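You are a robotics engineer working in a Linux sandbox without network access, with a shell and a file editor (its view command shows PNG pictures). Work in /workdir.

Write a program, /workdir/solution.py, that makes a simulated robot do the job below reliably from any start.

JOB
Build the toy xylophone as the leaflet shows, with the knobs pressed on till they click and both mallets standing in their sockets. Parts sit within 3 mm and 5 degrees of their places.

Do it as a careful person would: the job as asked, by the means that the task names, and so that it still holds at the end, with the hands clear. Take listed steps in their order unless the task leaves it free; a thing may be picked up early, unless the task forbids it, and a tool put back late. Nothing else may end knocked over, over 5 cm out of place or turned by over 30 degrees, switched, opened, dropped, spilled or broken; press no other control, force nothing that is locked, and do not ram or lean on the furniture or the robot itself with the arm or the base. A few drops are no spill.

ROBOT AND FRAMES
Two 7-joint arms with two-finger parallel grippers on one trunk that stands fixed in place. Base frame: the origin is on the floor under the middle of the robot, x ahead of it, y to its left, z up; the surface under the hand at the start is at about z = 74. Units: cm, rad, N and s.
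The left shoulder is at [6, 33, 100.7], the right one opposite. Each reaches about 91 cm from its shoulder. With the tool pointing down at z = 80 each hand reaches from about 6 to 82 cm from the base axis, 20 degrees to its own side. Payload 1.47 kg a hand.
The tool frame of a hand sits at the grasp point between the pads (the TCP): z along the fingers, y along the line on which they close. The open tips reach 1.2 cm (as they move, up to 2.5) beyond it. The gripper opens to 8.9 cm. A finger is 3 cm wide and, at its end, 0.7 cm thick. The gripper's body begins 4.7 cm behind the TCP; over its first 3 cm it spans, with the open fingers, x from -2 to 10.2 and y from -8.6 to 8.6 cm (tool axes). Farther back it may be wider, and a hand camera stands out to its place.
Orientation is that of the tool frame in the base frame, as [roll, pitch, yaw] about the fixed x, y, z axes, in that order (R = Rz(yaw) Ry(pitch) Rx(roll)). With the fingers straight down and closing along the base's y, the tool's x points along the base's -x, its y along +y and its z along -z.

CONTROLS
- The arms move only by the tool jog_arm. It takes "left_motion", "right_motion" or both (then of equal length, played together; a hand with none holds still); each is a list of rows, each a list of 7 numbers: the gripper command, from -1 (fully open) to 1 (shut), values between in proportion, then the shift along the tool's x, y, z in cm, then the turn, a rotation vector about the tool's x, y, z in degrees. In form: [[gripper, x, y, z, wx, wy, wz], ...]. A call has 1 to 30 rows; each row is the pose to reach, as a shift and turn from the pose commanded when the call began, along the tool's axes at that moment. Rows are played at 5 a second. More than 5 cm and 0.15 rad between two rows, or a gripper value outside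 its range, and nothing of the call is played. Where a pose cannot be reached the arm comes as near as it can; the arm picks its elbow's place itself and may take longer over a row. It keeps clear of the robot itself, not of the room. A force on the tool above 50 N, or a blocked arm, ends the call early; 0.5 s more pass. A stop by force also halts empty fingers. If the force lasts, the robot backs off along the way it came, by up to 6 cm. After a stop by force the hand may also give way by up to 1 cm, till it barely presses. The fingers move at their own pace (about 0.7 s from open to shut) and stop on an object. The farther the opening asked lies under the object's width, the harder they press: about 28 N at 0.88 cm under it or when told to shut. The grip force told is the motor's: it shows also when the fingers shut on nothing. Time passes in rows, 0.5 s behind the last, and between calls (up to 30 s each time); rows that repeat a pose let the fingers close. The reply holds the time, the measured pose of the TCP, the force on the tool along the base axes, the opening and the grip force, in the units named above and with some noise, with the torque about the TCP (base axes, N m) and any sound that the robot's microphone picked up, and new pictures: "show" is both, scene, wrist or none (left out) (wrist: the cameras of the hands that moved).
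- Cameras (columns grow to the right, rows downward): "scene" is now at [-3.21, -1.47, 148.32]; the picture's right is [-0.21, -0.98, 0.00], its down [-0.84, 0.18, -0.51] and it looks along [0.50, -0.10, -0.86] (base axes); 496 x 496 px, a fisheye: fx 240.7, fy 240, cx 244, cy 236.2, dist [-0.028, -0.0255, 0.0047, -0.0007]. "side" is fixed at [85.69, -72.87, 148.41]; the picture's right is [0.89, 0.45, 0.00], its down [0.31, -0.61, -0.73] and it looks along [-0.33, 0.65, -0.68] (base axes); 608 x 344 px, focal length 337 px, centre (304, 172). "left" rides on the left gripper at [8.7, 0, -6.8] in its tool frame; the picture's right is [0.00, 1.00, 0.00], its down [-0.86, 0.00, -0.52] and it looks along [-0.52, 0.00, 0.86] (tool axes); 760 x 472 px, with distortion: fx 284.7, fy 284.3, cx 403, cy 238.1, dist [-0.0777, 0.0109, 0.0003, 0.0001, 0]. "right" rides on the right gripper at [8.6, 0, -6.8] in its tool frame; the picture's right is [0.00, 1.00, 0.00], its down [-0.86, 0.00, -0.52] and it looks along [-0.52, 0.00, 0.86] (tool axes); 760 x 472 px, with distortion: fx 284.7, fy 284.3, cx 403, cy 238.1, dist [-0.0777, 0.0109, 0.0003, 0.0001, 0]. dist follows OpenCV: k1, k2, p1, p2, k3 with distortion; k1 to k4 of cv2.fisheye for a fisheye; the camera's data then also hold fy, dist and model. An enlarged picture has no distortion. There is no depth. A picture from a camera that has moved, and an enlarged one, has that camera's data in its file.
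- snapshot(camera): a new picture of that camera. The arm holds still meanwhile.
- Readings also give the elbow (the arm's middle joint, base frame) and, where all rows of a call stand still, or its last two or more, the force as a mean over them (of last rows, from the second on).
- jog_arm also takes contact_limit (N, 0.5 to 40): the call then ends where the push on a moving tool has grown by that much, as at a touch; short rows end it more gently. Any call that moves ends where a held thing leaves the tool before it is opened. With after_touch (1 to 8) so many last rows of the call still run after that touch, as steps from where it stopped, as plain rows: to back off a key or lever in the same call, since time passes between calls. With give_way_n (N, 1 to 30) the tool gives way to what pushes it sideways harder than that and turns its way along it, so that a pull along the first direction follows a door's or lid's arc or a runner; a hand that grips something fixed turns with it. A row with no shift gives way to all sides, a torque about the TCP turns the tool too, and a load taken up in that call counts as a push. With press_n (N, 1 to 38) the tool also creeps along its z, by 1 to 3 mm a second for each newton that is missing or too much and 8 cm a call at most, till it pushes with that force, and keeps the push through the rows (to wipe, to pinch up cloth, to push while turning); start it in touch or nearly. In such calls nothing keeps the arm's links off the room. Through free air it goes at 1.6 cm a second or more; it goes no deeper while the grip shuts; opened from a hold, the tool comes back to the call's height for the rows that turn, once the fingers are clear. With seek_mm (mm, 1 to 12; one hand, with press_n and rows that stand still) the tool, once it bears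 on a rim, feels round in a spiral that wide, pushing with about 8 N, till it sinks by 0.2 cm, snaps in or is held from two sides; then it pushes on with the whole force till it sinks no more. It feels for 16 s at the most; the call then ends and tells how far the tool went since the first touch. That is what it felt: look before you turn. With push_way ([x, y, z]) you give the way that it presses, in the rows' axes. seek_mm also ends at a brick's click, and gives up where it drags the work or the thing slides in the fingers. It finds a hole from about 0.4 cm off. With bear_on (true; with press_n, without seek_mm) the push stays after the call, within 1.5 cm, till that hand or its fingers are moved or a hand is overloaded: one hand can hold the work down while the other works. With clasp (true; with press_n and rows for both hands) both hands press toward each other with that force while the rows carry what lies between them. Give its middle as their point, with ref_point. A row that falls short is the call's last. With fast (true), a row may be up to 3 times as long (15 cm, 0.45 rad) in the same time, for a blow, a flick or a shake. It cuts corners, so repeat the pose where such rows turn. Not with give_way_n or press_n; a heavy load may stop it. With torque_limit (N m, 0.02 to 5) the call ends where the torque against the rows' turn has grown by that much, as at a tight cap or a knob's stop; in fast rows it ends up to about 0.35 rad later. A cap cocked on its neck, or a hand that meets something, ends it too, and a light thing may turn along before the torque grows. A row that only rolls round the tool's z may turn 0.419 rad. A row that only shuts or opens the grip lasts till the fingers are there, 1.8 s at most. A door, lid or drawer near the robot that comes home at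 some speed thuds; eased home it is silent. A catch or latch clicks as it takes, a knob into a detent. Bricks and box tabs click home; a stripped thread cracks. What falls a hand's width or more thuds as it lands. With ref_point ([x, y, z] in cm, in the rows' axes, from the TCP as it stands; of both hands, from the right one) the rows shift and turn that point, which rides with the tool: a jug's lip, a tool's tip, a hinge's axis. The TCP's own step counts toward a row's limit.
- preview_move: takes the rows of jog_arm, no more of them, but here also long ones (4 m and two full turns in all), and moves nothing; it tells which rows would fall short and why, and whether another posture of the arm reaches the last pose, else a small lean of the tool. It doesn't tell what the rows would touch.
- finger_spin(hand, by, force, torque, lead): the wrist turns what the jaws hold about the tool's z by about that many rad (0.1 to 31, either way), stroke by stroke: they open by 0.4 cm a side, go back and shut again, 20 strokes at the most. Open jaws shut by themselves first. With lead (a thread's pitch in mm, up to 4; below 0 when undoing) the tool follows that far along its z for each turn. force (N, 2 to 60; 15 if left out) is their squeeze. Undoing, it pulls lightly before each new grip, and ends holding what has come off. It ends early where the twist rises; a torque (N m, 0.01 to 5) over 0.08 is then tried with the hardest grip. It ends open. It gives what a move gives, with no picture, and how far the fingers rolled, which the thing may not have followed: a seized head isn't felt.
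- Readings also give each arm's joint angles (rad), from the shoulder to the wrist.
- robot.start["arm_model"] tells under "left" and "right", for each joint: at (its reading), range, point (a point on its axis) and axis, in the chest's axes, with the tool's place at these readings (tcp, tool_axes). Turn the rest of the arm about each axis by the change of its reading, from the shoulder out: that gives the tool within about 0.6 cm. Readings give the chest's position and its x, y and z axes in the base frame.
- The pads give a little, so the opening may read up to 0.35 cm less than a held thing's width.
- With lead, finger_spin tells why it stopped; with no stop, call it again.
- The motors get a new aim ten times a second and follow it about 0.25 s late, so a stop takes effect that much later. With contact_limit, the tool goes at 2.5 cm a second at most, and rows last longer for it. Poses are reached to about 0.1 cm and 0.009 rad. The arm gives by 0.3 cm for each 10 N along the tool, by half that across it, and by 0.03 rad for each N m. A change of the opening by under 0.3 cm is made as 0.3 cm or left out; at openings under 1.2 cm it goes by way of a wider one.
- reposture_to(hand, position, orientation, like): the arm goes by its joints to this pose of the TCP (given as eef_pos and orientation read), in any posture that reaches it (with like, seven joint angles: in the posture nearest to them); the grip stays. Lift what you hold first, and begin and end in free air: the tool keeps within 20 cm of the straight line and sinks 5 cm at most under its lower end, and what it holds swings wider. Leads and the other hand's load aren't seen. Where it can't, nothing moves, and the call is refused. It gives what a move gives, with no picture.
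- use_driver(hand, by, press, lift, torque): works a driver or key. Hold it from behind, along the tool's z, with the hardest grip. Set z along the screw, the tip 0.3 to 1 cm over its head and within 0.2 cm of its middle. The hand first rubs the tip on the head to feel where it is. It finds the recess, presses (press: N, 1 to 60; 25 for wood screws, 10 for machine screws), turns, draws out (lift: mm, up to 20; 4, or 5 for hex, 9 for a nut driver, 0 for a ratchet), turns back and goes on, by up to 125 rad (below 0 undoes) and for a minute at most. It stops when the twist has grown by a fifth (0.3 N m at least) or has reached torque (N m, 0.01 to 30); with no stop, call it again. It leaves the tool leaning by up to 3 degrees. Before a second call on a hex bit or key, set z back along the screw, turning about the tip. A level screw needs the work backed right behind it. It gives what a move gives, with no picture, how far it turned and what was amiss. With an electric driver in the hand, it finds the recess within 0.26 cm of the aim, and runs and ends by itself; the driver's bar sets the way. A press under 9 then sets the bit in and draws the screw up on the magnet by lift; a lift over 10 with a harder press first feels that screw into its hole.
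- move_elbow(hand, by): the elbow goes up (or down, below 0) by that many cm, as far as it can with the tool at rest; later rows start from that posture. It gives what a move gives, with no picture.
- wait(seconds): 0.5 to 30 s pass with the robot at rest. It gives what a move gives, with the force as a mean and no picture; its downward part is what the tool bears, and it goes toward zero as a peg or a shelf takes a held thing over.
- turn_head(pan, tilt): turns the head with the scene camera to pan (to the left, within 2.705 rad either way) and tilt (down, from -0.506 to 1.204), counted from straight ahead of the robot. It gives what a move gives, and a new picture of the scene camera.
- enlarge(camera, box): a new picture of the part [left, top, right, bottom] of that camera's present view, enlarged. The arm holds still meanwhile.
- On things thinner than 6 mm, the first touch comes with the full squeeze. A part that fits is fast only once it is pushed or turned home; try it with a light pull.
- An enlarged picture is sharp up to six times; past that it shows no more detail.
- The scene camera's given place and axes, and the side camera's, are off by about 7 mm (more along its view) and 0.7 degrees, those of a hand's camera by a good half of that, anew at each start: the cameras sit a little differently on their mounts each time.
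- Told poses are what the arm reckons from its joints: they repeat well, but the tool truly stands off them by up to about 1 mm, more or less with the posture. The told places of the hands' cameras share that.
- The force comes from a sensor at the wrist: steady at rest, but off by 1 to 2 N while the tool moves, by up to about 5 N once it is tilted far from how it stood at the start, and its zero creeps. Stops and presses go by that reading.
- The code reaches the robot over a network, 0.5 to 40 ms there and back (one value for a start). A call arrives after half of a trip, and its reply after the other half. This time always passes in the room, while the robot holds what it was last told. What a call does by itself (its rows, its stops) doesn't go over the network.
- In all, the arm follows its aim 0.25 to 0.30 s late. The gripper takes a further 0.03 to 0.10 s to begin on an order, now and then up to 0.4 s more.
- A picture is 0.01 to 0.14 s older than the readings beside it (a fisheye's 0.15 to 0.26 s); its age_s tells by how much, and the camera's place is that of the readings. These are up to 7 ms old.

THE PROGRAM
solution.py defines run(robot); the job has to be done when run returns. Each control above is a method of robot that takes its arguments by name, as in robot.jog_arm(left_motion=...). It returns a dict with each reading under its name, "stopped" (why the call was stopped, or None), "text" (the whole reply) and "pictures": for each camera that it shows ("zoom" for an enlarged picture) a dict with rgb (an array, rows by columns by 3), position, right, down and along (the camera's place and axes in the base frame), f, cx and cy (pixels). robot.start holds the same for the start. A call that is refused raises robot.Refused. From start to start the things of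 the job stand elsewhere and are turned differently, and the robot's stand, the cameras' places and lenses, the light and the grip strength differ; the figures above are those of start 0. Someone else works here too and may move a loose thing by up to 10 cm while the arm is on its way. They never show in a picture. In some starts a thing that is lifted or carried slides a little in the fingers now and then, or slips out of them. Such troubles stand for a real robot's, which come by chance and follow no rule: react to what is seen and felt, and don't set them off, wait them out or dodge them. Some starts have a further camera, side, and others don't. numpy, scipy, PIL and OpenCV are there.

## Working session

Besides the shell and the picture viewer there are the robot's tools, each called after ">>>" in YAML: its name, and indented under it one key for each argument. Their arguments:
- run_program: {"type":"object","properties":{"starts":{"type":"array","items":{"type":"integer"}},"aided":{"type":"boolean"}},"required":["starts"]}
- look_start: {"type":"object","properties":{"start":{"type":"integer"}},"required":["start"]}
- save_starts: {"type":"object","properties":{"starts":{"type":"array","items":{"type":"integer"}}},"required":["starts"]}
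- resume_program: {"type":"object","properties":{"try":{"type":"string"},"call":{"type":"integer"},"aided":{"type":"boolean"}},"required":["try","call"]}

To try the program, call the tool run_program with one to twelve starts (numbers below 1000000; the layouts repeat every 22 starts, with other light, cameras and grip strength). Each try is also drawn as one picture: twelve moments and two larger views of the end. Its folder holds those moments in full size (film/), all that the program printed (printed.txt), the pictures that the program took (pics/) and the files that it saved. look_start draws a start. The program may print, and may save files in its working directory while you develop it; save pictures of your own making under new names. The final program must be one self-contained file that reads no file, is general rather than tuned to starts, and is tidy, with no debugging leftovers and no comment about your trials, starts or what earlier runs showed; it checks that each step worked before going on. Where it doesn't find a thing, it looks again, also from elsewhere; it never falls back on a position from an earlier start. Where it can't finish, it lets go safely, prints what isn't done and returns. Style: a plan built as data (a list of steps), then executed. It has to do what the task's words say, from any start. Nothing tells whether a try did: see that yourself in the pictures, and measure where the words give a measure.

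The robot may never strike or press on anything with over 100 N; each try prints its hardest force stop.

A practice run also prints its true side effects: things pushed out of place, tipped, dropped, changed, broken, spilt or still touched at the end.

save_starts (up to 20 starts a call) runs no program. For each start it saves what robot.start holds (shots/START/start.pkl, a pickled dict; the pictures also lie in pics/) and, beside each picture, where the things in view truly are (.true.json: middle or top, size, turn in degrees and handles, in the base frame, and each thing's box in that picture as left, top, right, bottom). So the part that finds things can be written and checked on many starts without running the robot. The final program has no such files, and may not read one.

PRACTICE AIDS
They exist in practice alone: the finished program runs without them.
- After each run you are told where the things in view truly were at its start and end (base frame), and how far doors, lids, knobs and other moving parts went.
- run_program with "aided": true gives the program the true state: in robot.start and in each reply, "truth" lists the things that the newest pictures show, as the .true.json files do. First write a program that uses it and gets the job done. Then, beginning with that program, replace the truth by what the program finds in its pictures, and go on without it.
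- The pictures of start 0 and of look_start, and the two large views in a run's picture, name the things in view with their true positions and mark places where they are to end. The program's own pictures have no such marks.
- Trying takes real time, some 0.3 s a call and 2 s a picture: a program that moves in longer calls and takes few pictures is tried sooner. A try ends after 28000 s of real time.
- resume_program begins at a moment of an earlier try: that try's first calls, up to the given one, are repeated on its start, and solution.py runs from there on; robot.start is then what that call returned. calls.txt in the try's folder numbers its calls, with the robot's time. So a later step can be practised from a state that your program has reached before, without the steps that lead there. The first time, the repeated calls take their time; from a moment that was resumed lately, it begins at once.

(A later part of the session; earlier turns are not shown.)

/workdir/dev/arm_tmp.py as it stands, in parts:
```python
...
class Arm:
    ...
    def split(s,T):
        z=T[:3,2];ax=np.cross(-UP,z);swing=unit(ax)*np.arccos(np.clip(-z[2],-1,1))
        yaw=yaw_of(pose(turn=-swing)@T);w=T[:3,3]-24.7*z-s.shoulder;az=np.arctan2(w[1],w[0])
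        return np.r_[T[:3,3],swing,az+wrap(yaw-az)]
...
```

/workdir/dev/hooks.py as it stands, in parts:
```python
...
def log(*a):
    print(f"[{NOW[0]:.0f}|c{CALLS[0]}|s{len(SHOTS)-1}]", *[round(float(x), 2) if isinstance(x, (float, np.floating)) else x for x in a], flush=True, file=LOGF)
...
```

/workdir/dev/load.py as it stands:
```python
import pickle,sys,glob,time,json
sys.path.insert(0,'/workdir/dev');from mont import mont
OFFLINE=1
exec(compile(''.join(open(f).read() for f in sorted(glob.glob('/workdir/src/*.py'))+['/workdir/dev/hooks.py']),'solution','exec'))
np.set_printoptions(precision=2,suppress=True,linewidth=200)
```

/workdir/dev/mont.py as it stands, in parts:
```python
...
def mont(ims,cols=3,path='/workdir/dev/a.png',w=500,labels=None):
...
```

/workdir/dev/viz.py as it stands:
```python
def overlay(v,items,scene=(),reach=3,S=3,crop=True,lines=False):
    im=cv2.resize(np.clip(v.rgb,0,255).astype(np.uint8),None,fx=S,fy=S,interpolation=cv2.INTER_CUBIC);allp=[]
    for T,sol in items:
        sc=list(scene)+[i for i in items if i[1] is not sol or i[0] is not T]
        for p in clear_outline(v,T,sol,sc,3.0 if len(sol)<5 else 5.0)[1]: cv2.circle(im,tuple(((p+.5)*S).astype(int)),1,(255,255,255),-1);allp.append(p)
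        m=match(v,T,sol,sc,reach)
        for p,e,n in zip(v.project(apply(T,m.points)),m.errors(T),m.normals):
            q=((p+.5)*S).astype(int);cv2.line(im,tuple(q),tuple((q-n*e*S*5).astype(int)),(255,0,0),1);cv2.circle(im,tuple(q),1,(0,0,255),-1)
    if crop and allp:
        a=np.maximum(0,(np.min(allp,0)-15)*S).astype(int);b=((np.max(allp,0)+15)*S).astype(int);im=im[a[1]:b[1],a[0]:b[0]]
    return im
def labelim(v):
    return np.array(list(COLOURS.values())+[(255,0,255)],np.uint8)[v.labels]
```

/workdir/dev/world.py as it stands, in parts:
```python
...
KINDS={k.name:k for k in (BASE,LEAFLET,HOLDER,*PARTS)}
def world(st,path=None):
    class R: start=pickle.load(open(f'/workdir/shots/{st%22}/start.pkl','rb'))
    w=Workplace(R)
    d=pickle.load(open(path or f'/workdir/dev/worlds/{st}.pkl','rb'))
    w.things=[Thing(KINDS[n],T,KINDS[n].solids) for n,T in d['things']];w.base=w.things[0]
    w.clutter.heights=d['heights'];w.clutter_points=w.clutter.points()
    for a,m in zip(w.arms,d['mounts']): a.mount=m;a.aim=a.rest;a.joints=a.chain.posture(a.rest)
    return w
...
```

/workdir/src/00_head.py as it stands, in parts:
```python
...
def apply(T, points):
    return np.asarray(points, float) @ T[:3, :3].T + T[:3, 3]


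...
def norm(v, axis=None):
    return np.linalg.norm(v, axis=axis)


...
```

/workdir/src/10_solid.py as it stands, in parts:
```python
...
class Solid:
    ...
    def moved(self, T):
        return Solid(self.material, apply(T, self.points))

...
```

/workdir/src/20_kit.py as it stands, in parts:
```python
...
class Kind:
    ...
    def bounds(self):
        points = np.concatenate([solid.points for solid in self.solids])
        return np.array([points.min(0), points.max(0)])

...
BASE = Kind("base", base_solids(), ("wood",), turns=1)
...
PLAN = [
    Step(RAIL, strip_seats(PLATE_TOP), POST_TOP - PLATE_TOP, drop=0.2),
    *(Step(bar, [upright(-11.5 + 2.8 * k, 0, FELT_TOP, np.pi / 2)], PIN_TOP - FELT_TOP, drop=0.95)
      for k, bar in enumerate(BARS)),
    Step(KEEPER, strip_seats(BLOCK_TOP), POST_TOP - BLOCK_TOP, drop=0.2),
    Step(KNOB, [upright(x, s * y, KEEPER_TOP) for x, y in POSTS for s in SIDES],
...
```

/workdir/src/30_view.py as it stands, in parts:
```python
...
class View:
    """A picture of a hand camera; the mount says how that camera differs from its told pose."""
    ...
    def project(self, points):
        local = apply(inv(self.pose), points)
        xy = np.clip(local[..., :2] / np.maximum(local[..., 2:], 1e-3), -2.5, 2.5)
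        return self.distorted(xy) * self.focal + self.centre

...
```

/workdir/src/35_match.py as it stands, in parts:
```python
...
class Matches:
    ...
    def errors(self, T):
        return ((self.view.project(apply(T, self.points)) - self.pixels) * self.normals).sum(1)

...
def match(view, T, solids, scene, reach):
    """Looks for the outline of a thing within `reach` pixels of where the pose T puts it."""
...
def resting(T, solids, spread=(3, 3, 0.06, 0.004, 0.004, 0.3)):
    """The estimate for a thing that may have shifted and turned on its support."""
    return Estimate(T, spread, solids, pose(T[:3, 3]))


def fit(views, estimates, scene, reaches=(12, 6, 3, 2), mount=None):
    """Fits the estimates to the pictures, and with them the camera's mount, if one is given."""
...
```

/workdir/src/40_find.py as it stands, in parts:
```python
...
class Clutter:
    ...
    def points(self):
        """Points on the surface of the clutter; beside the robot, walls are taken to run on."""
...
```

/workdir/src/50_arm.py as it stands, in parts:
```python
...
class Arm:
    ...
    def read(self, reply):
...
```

>>> run_program:
  starts: [13,11,3]

```text
start 13: the program ran to its end; ended at 212 s after 99 calls; force stops 0; side effects: none; picture: runs/012_start13/film.png
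truly, at the start (base frame, cm): xylophone base middle [57.1, 8.3, 77.2], turned -91.0 degrees; brown rail middle [68.3, 24.6, 75.5], turned -96.0 degrees; brown rail middle [68.9, -8.0, 75.5], turned -98.0 degrees; red bar middle [53.9, 34.2, 74.5], turned -95.0 degrees; orange bar middle [44.9, -22.4, 74.5], turned -18.0 degrees; yellow bar middle [59.5, 52.6, 74.5], turned 146.0 degrees; green bar middle [53.9, 29.2, 74.5], turned -89.0 degrees; teal bar middle [65.7, -30.9, 74.5], turned 58.0 degrees; blue bar middle [57.1, -14.0, 74.5], turned -81.0 degrees; purple bar middle [58.8, 40.6, 74.5], turned -73.0 degrees; pink bar middle [58.5, -22.8, 74.5], turned -88.0 degrees; white keeper strip middle [75.0, 24.1, 74.5], turned -96.0 degrees; white keeper strip middle [74.6, -10.8, 74.5], turned -91.0 degrees; mallet middle [82.3, -25.5, 82.0], turned 66.0 degrees; mallet middle [87.4, -27.8, 82.0], turned 66.0 degrees; black knob middle [69.2, 42.2, 74.8], turned -4.0 degrees
truly, at the end (base frame, cm): xylophone base middle [57.1, 8.3, 77.2], turned -91.0 degrees; brown rail middle [60.7, 9.9, 77.1], turned 85.0 degrees; brown rail middle [53.7, 10.0, 77.1], turned -87.0 degrees; red bar middle [57.4, 19.8, 77.4], turned -91.0 degrees; orange bar middle [42.0, -14.2, 74.5], turned -20.0 degrees; yellow bar middle [59.5, 52.6, 74.5], turned 146.0 degrees; green bar middle [53.9, 29.2, 74.5], turned -89.0 degrees; teal bar middle [65.7, -30.9, 74.5], turned 58.0 degrees; blue bar middle [57.1, -14.0, 74.5], turned -81.0 degrees; purple bar middle [58.8, 40.6, 74.5], turned -73.0 degrees; pink bar middle [58.5, -22.8, 74.5], turned -88.0 degrees; white keeper strip middle [75.0, 24.1, 74.5], turned -96.0 degrees; white keeper strip middle [74.6, -10.8, 74.5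], turned -91.0 degrees; mallet middle [82.3, -25.5, 82.0], turned 66.0 degrees; mallet middle [87.4, -27.8, 82.0], turned 66.0 degrees; black knob middle [40.8, 45.3, 74.8], turned 9.0 degrees
Trouble('the fingers do not hold the orange bar')

start 11: the program ran to its end; ended at 731 s after 396 calls; force stops 0; side effects: none; picture: runs/012_start11/film.png
truly, at the start (base frame, cm): xylophone base middle [51.2, 7.3, 77.2], turned -96.0 degrees; brown rail middle [69.0, 23.5, 75.5], turned -90.0 degrees; brown rail middle [70.8, -8.6, 75.5], turned -95.0 degrees; red bar middle [51.1, 34.1, 74.5], turned -85.0 degrees; orange bar middle [50.7, -25.6, 74.5], turned -97.0 degrees; yellow bar middle [46.1, 49.7, 74.5], turned 154.0 degrees; green bar middle [48.8, 27.5, 74.5], turned -88.0 degrees; teal bar middle [50.2, -31.6, 74.5], turned 100.0 degrees; blue bar middle [61.6, -18.8, 74.5], turned 90.0 degrees; purple bar middle [68.3, 46.7, 74.5], turned 6.0 degrees; pink bar middle [65.5, -26.9, 74.5], turned 108.0 degrees; white keeper strip middle [74.9, 21.0, 74.5], turned -88.0 degrees; white keeper strip middle [75.9, -11.2, 74.5], turned 88.0 degrees; mallet middle [74.3, -30.2, 82.0], turned 88.0 degrees; mallet middle [79.9, -30.3, 82.0], turned 88.0 degrees; black knob middle [64.3, 19.2, 74.8], turned 40.0 degrees
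truly, at the end (base frame, cm): xylophone base middle [51.2, 7.2, 77.2], turned -96.0 degrees; brown rail middle [54.8, 8.6, 77.1], turned -100.0 degrees; brown rail middle [47.9, 9.3, 77.1], turned -92.0 degrees; red bar middle [52.4, 18.7, 77.4], turned -95.0 degrees; orange bar middle [52.1, 15.9, 77.4], turned -96.0 degrees; yellow bar middle [51.8, 13.0, 77.4], turned 84.0 degrees; green bar middle [51.4, 10.3, 77.4], turned -96.0 degrees; teal bar middle [51.2, 7.5, 77.4], turned 84.0 degrees; blue bar middle [51.0, 4.8, 77.4], turned 84.0 degrees; purple bar middle [50.6, 2.0, 77.4], turned -96.0 degrees; pink bar middle [50.4, -0.8, 77.4], turned 84.0 degrees; white keeper strip middle [54.8, 8.6, 79.0], turned 80.0 degrees; white keeper strip middle [47.9, 9.3, 79.0], turned -92.0 degrees; mallet middle [51.9, -7.6, 83.1], turned 56.0 degrees; mallet middle [47.4, -7.2, 83.1], turned 98.0 degrees; black knob middle [56.4, 16.7, 80.4], turned -97.0 degrees

start 3: the program ran to its end; ended at 517 s after 287 calls; force stops 0; side effects: xy strip1 is still touched; picture: runs/012_start3/film.png
truly, at the start (base frame, cm): xylophone base middle [57.7, 10.3, 77.2], turned -83.0 degrees; brown rail middle [69.7, 23.0, 75.5], turned -89.0 degrees; brown rail middle [70.7, -7.7, 75.5], turned -91.0 degrees; red bar middle [52.8, 33.6, 74.5], turned -90.0 degrees; orange bar middle [45.7, -28.3, 74.5], turned -76.0 degrees; yellow bar middle [73.6, 56.4, 74.5], turned -91.0 degrees; green bar middle [83.7, 37.3, 74.5], turned -141.0 degrees; teal bar middle [36.7, -34.9, 74.5], turned 89.0 degrees; blue bar middle [40.4, -9.2, 74.5], turned -59.0 degrees; purple bar middle [52.6, 41.3, 74.5], turned 80.0 degrees; pink bar middle [74.7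, -39.3, 74.5], turned -138.0 degrees; white keeper strip middle [73.5, 24.0, 74.5], turned -92.0 degrees; white keeper strip middle [74.9, -5.4, 74.5], turned -85.0 degrees; mallet middle [67.6, -27.6, 82.0], turned 78.0 degrees; mallet middle [73.1, -28.7, 82.0], turned 78.0 degrees; black knob middle [67.6, 40.2, 74.8], turned 31.0 degrees
truly, at the end (base frame, cm): xylophone base middle [57.7, 10.3, 77.2], turned -83.0 degrees; brown rail middle [61.0, 12.4, 77.1], turned 93.0 degrees; brown rail middle [54.1, 11.6, 77.1], turned 101.0 degrees; red bar middle [56.4, 21.8, 77.4], turned -84.0 degrees; orange bar middle [56.7, 19.0, 77.4], turned -84.0 degrees; yellow bar middle [57.0, 16.1, 77.4], turned -83.0 degrees; green bar middle [57.3, 13.4, 77.4], turned -84.0 degrees; teal bar middle [57.6, 10.7, 77.4], turned 97.0 degrees; blue bar middle [58.0, 7.9, 77.4], turned -83.0 degrees; purple bar middle [58.3, 5.1, 77.4], turned 97.0 degrees; pink bar middle [58.6, 2.3, 77.4], turned -83.0 degrees; white keeper strip middle [61.0, 12.4, 79.0], turned -87.0 degrees; white keeper strip middle [54.0, 11.9, 81.2], turned -79.0 degrees; mallet middle [67.6, -27.6, 82.0], turned 78.0 degrees; mallet middle [73.1, -28.7, 82.0], turned 78.0 degrees; black knob middle [67.6, 40.2, 74.8], turned 31.0 degrees
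Trouble('the keeper strip does not go into its seat')
```

```bash
cd /workdir; sed -n '3,32p' runs/012_start11/log.txt | cut -c1-210; echo ...; grep -n "MOVE knob" runs/012_start11/log.txt | head -2; awk '/MOVE knob/{n++} n==1' runs/012_start11/log.txt | cut -c1-330; awk '/MOVE mallet/{n++} n>=1' runs/012_start11/log.txt | cut -c1-210
```

```text
[89|c36|s15] MOVE rail l c4 p0 o4 69,24 >55,9
[101|c39|s16]  at pick 0.93 [-0.21 -0.15  0.01 -0.08  0.    0.2 ] [0.01 0.02]
[106|c42|s16]  gap 1.4 [-0.4  0.3  1.1]
[108|c44|s17]  held 0.92 [ 0.02 -0.03 -0.03 -0.14 -0.08 -0.37] [0.01 0.05]
[112|c46|s18]  held 0.9 [-0.   -0.   -0.04  0.09 -0.03  0.01] [0.02 0.06] base 0.96 [ 0.06 -0.05 -0.01  0.02  0.    0.06]
[112|c46|s18]    misfit 0.09 height 8.06
[114|c48|s19]  held 0.91 [-0.   -0.   -0.01  0.08 -0.08  0.  ] [0.02 0.05] base 0.96 [-0.03  0.06 -0.01  0.04 -0.    0.01]
[114|c48|s19]    misfit 0.02 height 5.56
[121|c50|s19]  lower 0.0 [-0.4  0.1  0.1]
[125|c53|s20]  seated 0.96 [ 0.02 -0.    0.22 -0.01 -0.84 -0.07] base 0.96 [-0.01 -0.06 -0.01  0.04 -0.   -0.01]
[129|c54|s20] MOVE rail r c4 p10 o4 71,-8 >48,9
[136|c57|s21]  at pick 0.95 [-0.07 -0.16  0.03  0.03  0.   -0.21] [0.01 0.02]
[141|c60|s21]  gap 1.4 [0.  0.6 0.3]
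[144|c62|s22]  held 0.94 [-0.04 -0.02 -0.11  0.04  0.04 -0.14] [0.01 0.06]
[148|c64|s23]  held 0.86 [ 0.   -0.   -0.07 -0.   -0.   -0.04] [0.01 0.07] base 0.87 [ 0.08  0.02  0.05  0.18  0.07 -0.27]
[148|c64|s23]    misfit 0.11 height 7.86
[150|c66|s24]  held 0.88 [-0.01 -0.   -0.03 -0.04 -0.28  0.01] [0.01 0.06] base 0.79 [-0.01  0.01  0.06  0.18  0.07 -0.08]
[150|c66|s24]    misfit 0.08 height 5.66
[157|c68|s24]  lower 0.0 [ 0.1 -0.5  0.4]
[161|c71|s25]  seated 0.9 [ 0.04  0.03  0.17 -0.03 -1.02 -0.05] base 0.85 [0.02 0.01 0.04 0.16 0.09 0.06]
[167|c73|s25] MOVE red bar l c1 p0 o-0 51,34 >52,19
[172|c76|s26]  at pick 0.91 [ 0.2   0.1   0.01  0.01 -0.07  0.25] [0.01 0.01]
[177|c79|s26]  gap 2.39 [-0.1  0.2  1.2]
[180|c81|s27]  held 0.87 [-0.03 -0.04  0.08  0.07 -0.43 -0.08] [0.01 0.02]
[183|c83|s28]  held 0.84 [ 0.06 -0.   -0.01  0.04 -0.09 -0.05] [0.01 0.02] base 0.92 [ 0.03 -0.02  0.11 -0.    0.1   0.13]
[183|c83|s28]    misfit 0.08 height 4.52
[185|c85|s29]  held 0.87 [-0.   -0.   -0.02 -0.1   0.13 -0.03] [0.01 0.02] base 0.84 [ 0.03  0.01  0.15 -0.06  0.05  0.06]
[185|c85|s29]    misfit 0.05 height 2.2
[188|c87|s29]  lower 0.0 [0.  0.1 0.1]
[191|c90|s30]  seated 0.96 [-0.07  0.04 -0.06  0.04 -0.78  0.57] base 0.89 [-0.02 -0.01  0.1  -0.01  0.1  -0.03]
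...
125:[488|c262|s76] MOVE knob l c3 p0 o0 64,19 >57,21
144:[530|c285|s81] MOVE knob l c3 p0 o0 64,34 >48,22
[488|c262|s76] MOVE knob l c3 p0 o0 64,19 >57,21
[495|c265|s77]  at pick 0.9 [ 0.07 -0.04 -0.01 -0.    0.01 -0.42] [0.04 0.02]
[500|c268|s77]  gap 1.77 [-0.4  0.1  0.9]
[502|c270|s78]  held 0.84 [-0.19 -0.04  0.24 -0.02 -0.11 -0.  ] [0.09 0.09]
[507|c272|s79]  held 0.85 [-0.12  0.    0.13  0.01  0.05 -0.  ] [0.08 0.09] base 0.74 [ 0.03 -0.17  0.13 -0.12 -0.12  0.12]
[507|c272|s79]    misfit 0.34 height 3.78
[510|c274|s80]  held 0.82 [-0.02  0.    0.02 -0.    0.07  0.  ] [0.09 0.09] base 0.75 [ 0.01 -0.02  0.14 -0.15 -0.17  0.05]
[510|c274|s80]    misfit 0.04 height 1.7
[514|c276|s80]   ! left stopped in row 15 (left hand): the force on the tool changed by as much as was asked; the commanded pose now lies on the row's line, as far along as the tool go [] {'stopped in row 15 (left hand)': "the force on the tool changed by as much as was asked; the commanded pose now lies on the row's line, as fa
[514|c276|s80]  press 3 0.57 [0.2 0.1 0.6] 1.77
[516|c277|s80]   ! left stopped in row 6 (left hand): the force on the tool changed by as much as was asked; the commanded pose now lies on the row's line, as far along as the tool got [] {'stopped in row 6 (left hand)': "the force on the tool changed by as much as was asked; the commanded pose now lies on the row's line, as far
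[516|c277|s80]  press 8 0.56 [ 0.2 -0.1  0.6] 1.77
[518|c278|s80]   ! left stopped in row 7 (left hand): the force on the tool changed by as much as was asked; the commanded pose now lies on the row's line, as far along as the tool got [] {'stopped in row 7 (left hand)': "the force on the tool changed by as much as was asked; the commanded pose now lies on the row's line, as far
[518|c278|s80]  press 8 0.55 [0.3 0.  0.4] 1.77
[519|c279|s80]   ! left stopped in row 6 (left hand): the force on the tool changed by as much as was asked; the commanded pose now lies on the row's line, as far along as the tool got [] {'stopped in row 6 (left hand)': "the force on the tool changed by as much as was asked; the commanded pose now lies on the row's line, as far
[519|c279|s80]  press 8 0.55 [0.3 0.1 0.6] 1.77
[521|c280|s80]   ! left stopped in row 7 (left hand): the force on the tool changed by as much as was asked; the commanded pose now lies on the row's line, as far along as the tool got [] {'stopped in row 7 (left hand)': "the force on the tool changed by as much as was asked; the commanded pose now lies on the row's line, as far
[521|c280|s80]  press 8 0.55 [0.3 0.1 0.8] 1.77
[525|c283|s81]  seated 0.0 [-0.01  0.   -0.11 -0.11  0.03  0.12] base 0.72 [-0.02  0.    0.1  -0.04 -0.11 -0.12]
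[658|c354|s96] MOVE mallet r c2 p10 o-0 74,-30 >52,-7
[665|c357|s97]  at pick 0.87 [-0.24  0.17 -0.02 -0.11 -0.09  0.41] [0.27 0.1 ]
[670|c360|s97]  gap 2.17 [-0.1  0.4  0.4]
[672|c362|s98]  held 0.93 [-0.06  0.    0.05 -0.87  0.83 -0.  ] [0.07 0.06]
[676|c364|s99]  held 0.93 [ 0.01 -0.   -0.    0.04  0.53  0.01] [0.07 0.06] base 0.87 [ 0.07  0.    0.02 -0.21 -0.01  0.07]
[676|c364|s99]    misfit 0.17 height 5.53
[679|c366|s100]  held 0.92 [-0.01  0.    0.    0.03  0.26  0.01] [0.08 0.07] base 0.86 [-0.02 -0.02  0.04 -0.22 -0.02 -0.01]
[679|c366|s100]    misfit 0.18 height 3.29
[681|c368|s101]  held 0.91 [ 0.    0.    0.   -0.04  0.31  0.01] [0.07 0.06] base 0.87 [ 0.01  0.    0.04 -0.23 -0.02 -0.  ]
[681|c368|s101]    misfit 0.05 height 3.3
[685|c370|s101]  lower 0.0 [0.3 0.1 0.3]
[689|c373|s102]  seated 0.87 [ 0.01  0.06 -0.46 -0.25  0.48  0.02] base 0.85 [-0.   -0.02  0.02 -0.21 -0.02  0.01]
[694|c375|s102] MOVE mallet r c3 p20 o-0 80,-30 >48,-7
[700|c378|s103]  at pick 0.73 [-0.18  0.14 -0.01  0.1  -0.05 -0.03] [0.27 0.1 ]
[706|c381|s103]  gap 2.17 [0.1 0.4 0.8]
[708|c383|s104]  held 0.95 [-0.15  0.    0.2  -0.44  0.17  0.  ] [0.08 0.07]
[713|c385|s105]  held 0.92 [ 0.02 -0.   -0.01 -0.09 -0.4   0.  ] [0.07 0.07] base 0.77 [-0.01  0.01 -0.01 -0.3  -0.07  0.04]
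[713|c385|s105]    misfit 0.14 height 5.5
[716|c387|s106]  held 0.93 [-0.    0.    0.    0.03  0.24  0.  ] [0.07 0.06] base 0.75 [-0.01 -0.02 -0.   -0.28 -0.07  0.05]
[716|c387|s106]    misfit 0.15 height 3.35
[718|c389|s107]  held 0.93 [ 0.   -0.   -0.    0.03 -0.01  0.  ] [0.07 0.06] base 0.76 [-0.    0.03 -0.01 -0.29 -0.08  0.  ]
[718|c389|s107]    misfit 0.04 height 3.31
[722|c391|s107]  lower 0.0 [ 0.3 -0.3  0. ]
[726|c394|s108]  seated 0.91 [-0.22 -0.06 -0.35  0.19 -2.   -0.03] base 0.77 [ 0.02 -0.01 -0.01 -0.27 -0.06 -0.06]
```

```bash
cd /workdir && awk '/MOVE orange/{n++} n>=1' runs/012_start13/log.txt | cut -c1-250 | head -8; awk '/MOVE keeper/{n++} n>=2' runs/012_start3/log.txt | cut -c1-200 | head -34
```

```text
[200|c93|s30] MOVE orange bar l c6 p0 o-0 45,-22 >57,17
[207|c96|s31]  at pick 0.9 [-0.   -0.02  0.03 -0.06  0.02 -0.61] [0.01 0.02]
[212|c99|s31]  gap 0.0 [0.1 0.  0.5]
[212|c99|s31] Traceback (most recent call last):
  File "solution.py", line 1469, in run
    e = Errand(w, move); e.take()
                         ~~~~~~^^
  File "solution.py", line 1332, in take
[479|c260|s77] MOVE keeper strip r c7 p30 o3 75,-5 >54,12
[488|c263|s78]  at pick 0.98 [ 0.12 -0.07  0.02  0.01  0.    0.  ] [0.02 0.04]
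[493|c266|s78]  gap 1.4 [-0.9  0.2  0.7]
[495|c268|s79]  held 0.94 [-0.05  0.04 -0.19 -0.1   0.36  0.24] [0.11 0.13]
[500|c270|s80]  held 0.93 [ 0.06  0.01 -0.16  0.09 -0.57 -0.06] [0.1  0.12] base 0.71 [-0.02  0.05  0.06 -0.11  0.07 -0.24]
[500|c270|s80]    misfit 0.11 height 5.1
[502|c272|s81]  held 0.93 [ 0.01  0.   -0.13  0.04 -0.01  0.01] [0.1  0.11] base 0.69 [-0.02 -0.04  0.05 -0.14  0.09 -0.05]
[502|c272|s81]    misfit 0.08 height 2.85
[504|c274|s81]   ! right stopped in row 5 (right hand): the force on the tool changed by as much as was asked; the commanded pose now lies on the row's line, as far along as the tool go [] {'stopped i
[504|c274|s81]  lower 2.01 [ 0.5 -1.7  0.5]
[506|c276|s82]  held 0.92 [ 0.02  0.   -0.04  0.1  -0.25 -0.12] [0.1  0.11] base 0.68 [ 0.02  0.02  0.05 -0.15  0.11  0.02]
[506|c276|s82]    misfit 0.15 height 2.76
[508|c278|s83]  held 0.92 [ 0.    0.   -0.02  0.04 -0.04 -0.01] [0.1  0.11] base 0.67 [-0.01  0.03  0.05 -0.15  0.1  -0.01]
[508|c278|s83]    misfit 0.09 height 2.78
[510|c280|s83]   ! right stopped in row 4 (right hand): the force on the tool changed by as much as was asked; the commanded pose now lies on the row's line, as far along as the tool go [] {'stopped i
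[510|c280|s83]  lower 2.3 [ 0.  -0.3  0.8]
[512|c282|s84]  held 0.93 [-0.02  0.   -0.01  0.01 -0.25  0.  ] [0.1  0.11] base 0.68 [ 0.02 -0.01  0.05 -0.14  0.11  0.01]
[512|c282|s84]    misfit 0.08 height 2.62
[514|c284|s85]  held 0.94 [ 0.02  0.   -0.    0.02 -0.25 -0.  ] [0.1  0.11] base 0.68 [ 0.   -0.03  0.05 -0.15  0.1   0.02]
[514|c284|s85]    misfit 0.07 height 2.75
[516|c286|s85]   ! right stopped in row 4 (right hand): the force on the tool changed by as much as was asked; the commanded pose now lies on the row's line, as far along as the tool go [] {'stopped i
[516|c286|s85]  lower 2.25 [0.  0.1 0. ]
[517|c287|s85] Traceback (most recent call last):
  File "solution.py", line 1472, in run
    e.put_in(); seats = [s for s in seats if norm(s[:3, 3] - e.seat[:3, 3]) > 1]
    ~~~~~~~~^^
  File "solution.py", line 1416, in put_in
    raise Trouble(f"the {self.kind.name} does not go into its seat")
<run_path>.Trouble: the keeper strip does not go into its seat
```

View /workdir/runs/012_start11/film.png

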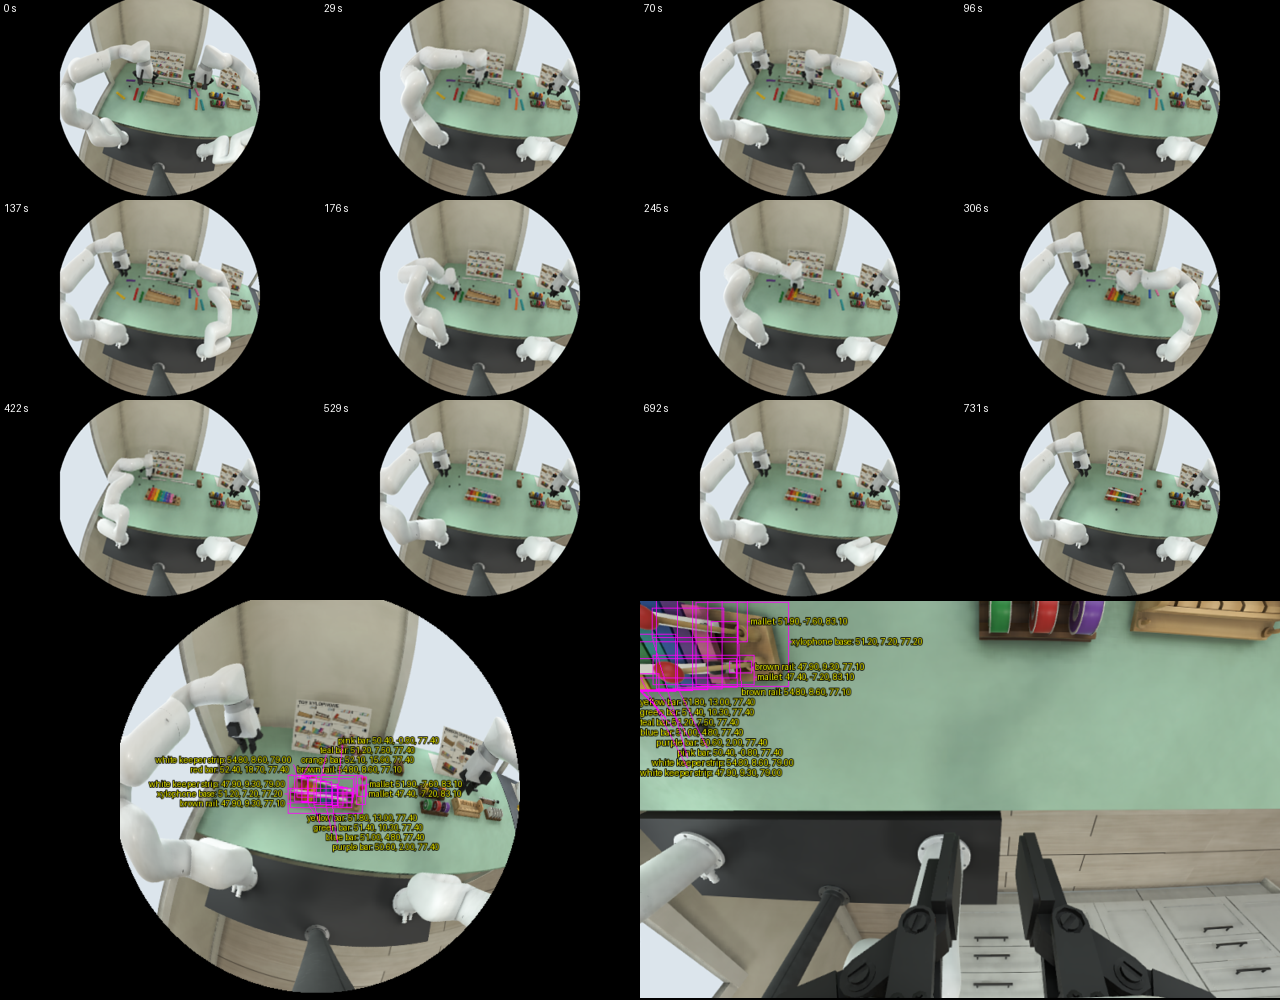

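```bash
cd /workdir && cat >> dev/world.py <<'E'
from PIL import Image
ASSEMBLY=list(BASE.solids)
class Run:
    def __init__(s,path):
        s.path='/workdir/runs/'+path;s.d=pickle.load(open(s.path+'/log.pkl','rb'));s.shots=s.d['shots']
        s.files=sorted((f for f in glob.glob(s.path+'/pics/*.png') if not f.split('/')[-1].startswith('000')),key=lambda f:int(f.split('/')[-1].split('_')[0]))
    def view(s,k):
        h=s.shots[k];pic=dict(h['pic']);pic['rgb']=np.array(Image.open(s.files[k]).convert('RGB'))
        return View(pic,h['gain'],h['mount'],h['gap'])
    def solids(s,f):
        if f['name']!='base': return KINDS[f['name']].solids
        out=list(BASE.solids)
        for st in PLAN:
            for T in st.seats:
                if len(out)+len(st.kind.solids)<=f['n']+0: out+=[x.moved(T) for x in st.kind.solids]
                else: return out
        return out
    def items(s,k): return [(f['pose'],s.solids(f)) for f in s.shots[k]['fits']]
    def over(s,k,**kw): return overlay(s.view(k),s.items(k),**kw)
E
python3 - <<'E'
exec(open('/workdir/dev/world.py').read())
r=Run('012_start11');print(len(r.files),len(r.shots),r.files[:2])
q=Run('012_start3')
def crop(r,k,c,S=4,h=70):
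    v=r.view(k);im=overlay(v,r.items(k),S=S,crop=False);p=v.project(c).astype(int);return im[max(0,p[1]-h)*S:(p[1]+h)*S,max(0,p[0]-int(h*1.6))*S:(p[0]+int(h*1.6))*S]
ims=[crop(r,k,r.shots[k]['fits'][0]['pose'][:3,3]) for k in (78,80)]+[crop(r,81,r.shots[81]['fits'][0]['pose'][:3,3],h=110)]+[q.over(k,crop=False,S=2) for k in (79,81)]
ims.append(crop(q,81,apply(q.shots[81]['fits'][0]['pose'],[12,0,1])))
mont(ims,2,w=700)
E
```

```text
109 109 ['/workdir/runs/012_start11/pics/004_left.png', '/workdir/runs/012_start11/pics/006_left.png']
```

View /workdir/dev/a.png

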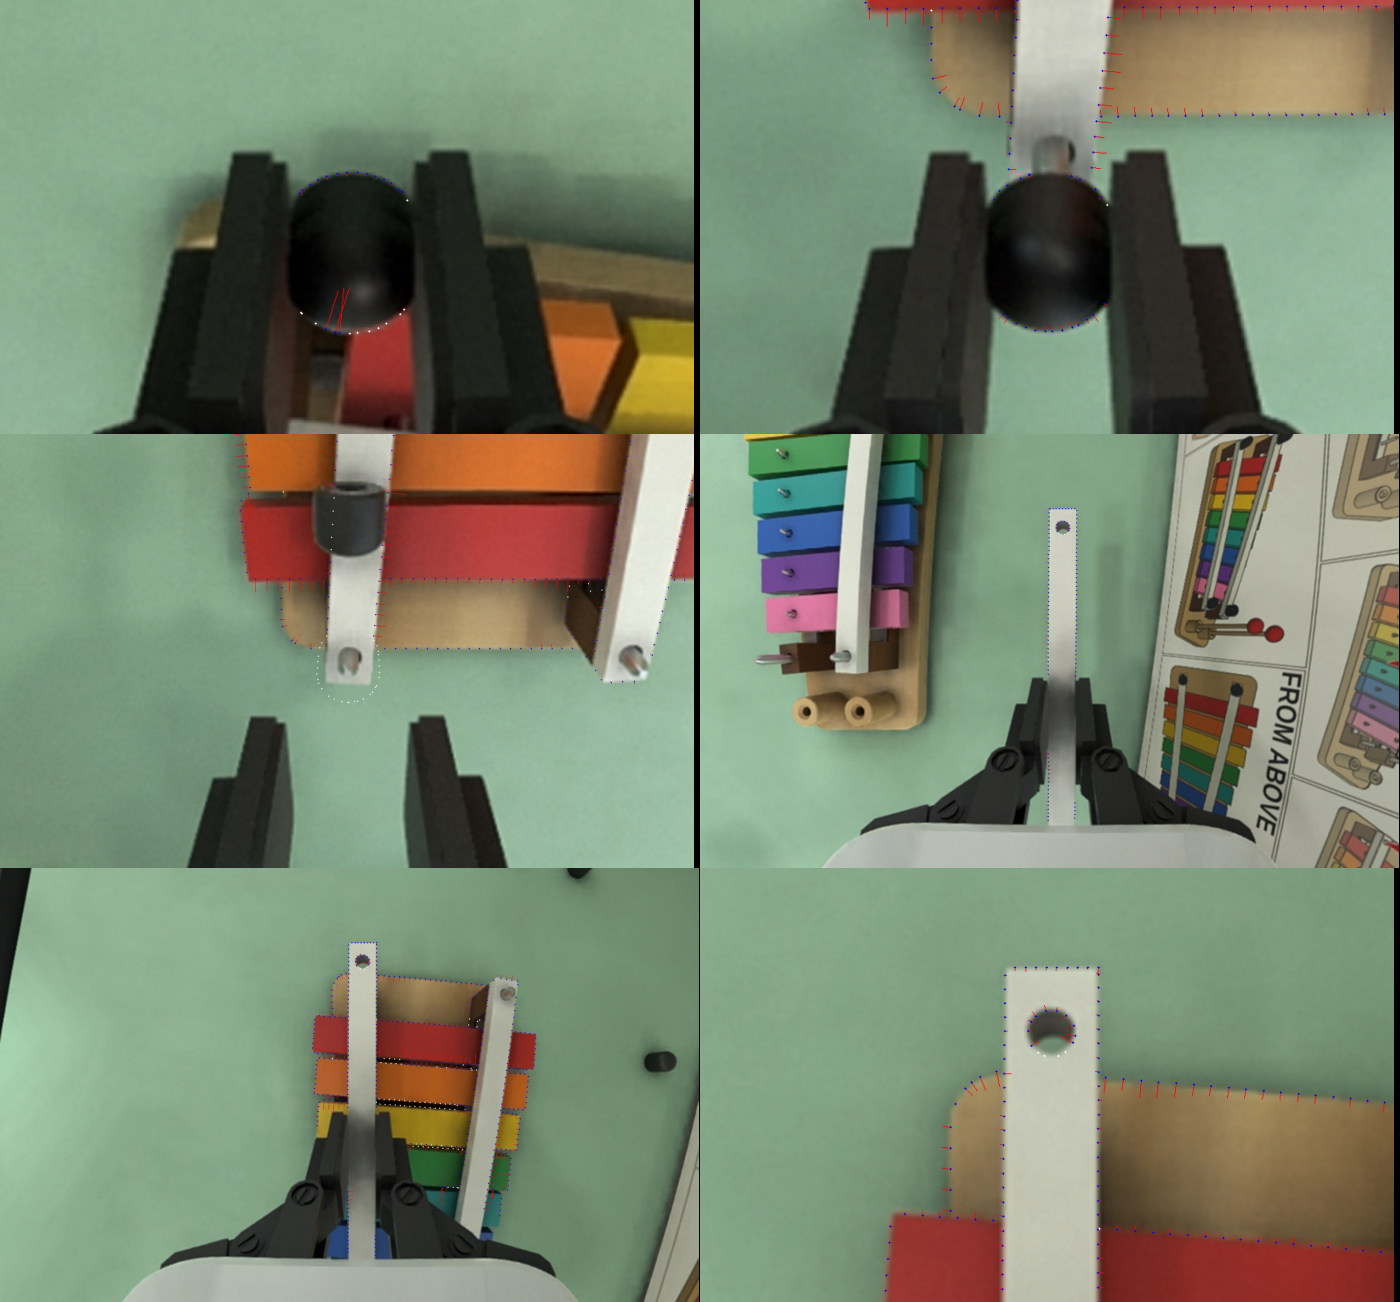

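```bash
cd /workdir && cat > dev/tswell.py <<'E'
exec(open('/workdir/dev/world.py').read())
rows={}
for path in sys.argv[1:]:
    r=Run(path);first=True
    for k,h in enumerate(r.shots):
        if k<16 or len(h['fits'])!=1: continue
        f=h['fits'][0];kind=KINDS[f['name']];v=r.view(k);held=abs(f['spread'][0]-1.5)>.01
        e=resting(f['guess'],kind.solids,(1,1,.001,.001,.001,.1));fit([v],[e],[],(12,6,3,2))
        m=match(v,e.pose,kind.solids,[],2);err=-m.errors(e.pose);W=apply(e.pose,m.points);d=norm(W-v.eye,1)
        side=(abs(abs(m.points[:,1])-kind.bounds[1,1])<.01) if kind.turns==2 else np.ones(len(err),bool)
        side&=abs(err)<2.5
        if side.sum()<8: continue
        a,b=side&(m.normals[:,0]>0),side&(m.normals[:,0]<0)
        if kind.turns>2: a,b=side&(m.normals[:,1]>0),side&(m.normals[:,1]<0)
        if min(a.sum(),b.sum())<3: continue
        rows.setdefault((f['name'] if 'bar' not in f['name'] else 'bar',held),[]).append(((np.median(err[a])+np.median(err[b]))/2,np.median(d[side])))
for k,x in sorted(rows.items()): x=np.array(x);print(k,'dist',x[:,1].mean().round(1),'px',x[:,0].round(2),'mean cm',(x[:,0]*x[:,1]/284).mean().round(3))
E
python3 dev/tswell.py 012_start11 012_start3 012_start13; grep -h "gap" runs/012_start*/log.txt | awk '{print $3}' | sort | uniq -c
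```

```text
('bar', np.False_) dist 17.5 px [ 0.22  0.61  0.48  0.3   0.34  0.25  0.17  0.48  0.24  0.68  0.53  0.83  0.25  0.23 -0.04  0.41  0.26  0.59] mean cm 0.024
('bar', np.True_) dist 11.1 px [-0.37  0.01 -0.36 -0.3   0.03  0.02 -0.63  0.08 -0.82  0.19 -0.41 -0.17 -0.01 -0.14 -0.88 -0.02 -0.52] mean cm -0.01
('keeper strip', np.False_) dist 19.9 px [0.36 0.37 0.65 0.41] mean cm 0.031
('keeper strip', np.True_) dist 16.4 px [0.27 0.41 0.36 0.38] mean cm 0.02
('knob', np.False_) dist 17.5 px [-0.38 -0.4  -0.39 -0.38] mean cm -0.024
('knob', np.True_) dist 12.5 px [-1.06 -0.99 -0.93] mean cm -0.044
('mallet', np.False_) dist 17.5 px [-0.33 -0.73] mean cm -0.033
('mallet', np.True_) dist 13.3 px [-0.08 -0.71] mean cm -0.017
('rail', np.False_) dist 16.5 px [0.4  0.46 0.54 0.61 0.52 0.51] mean cm 0.029
('rail', np.True_) dist 9.7 px [ 0.05  0.15  0.18 -0.58  0.04 -0.06] mean cm -0.001
      1 0.0
      8 1.4
      2 1.41
      4 1.77
      2 2.17
      8 2.39
      9 2.4
```

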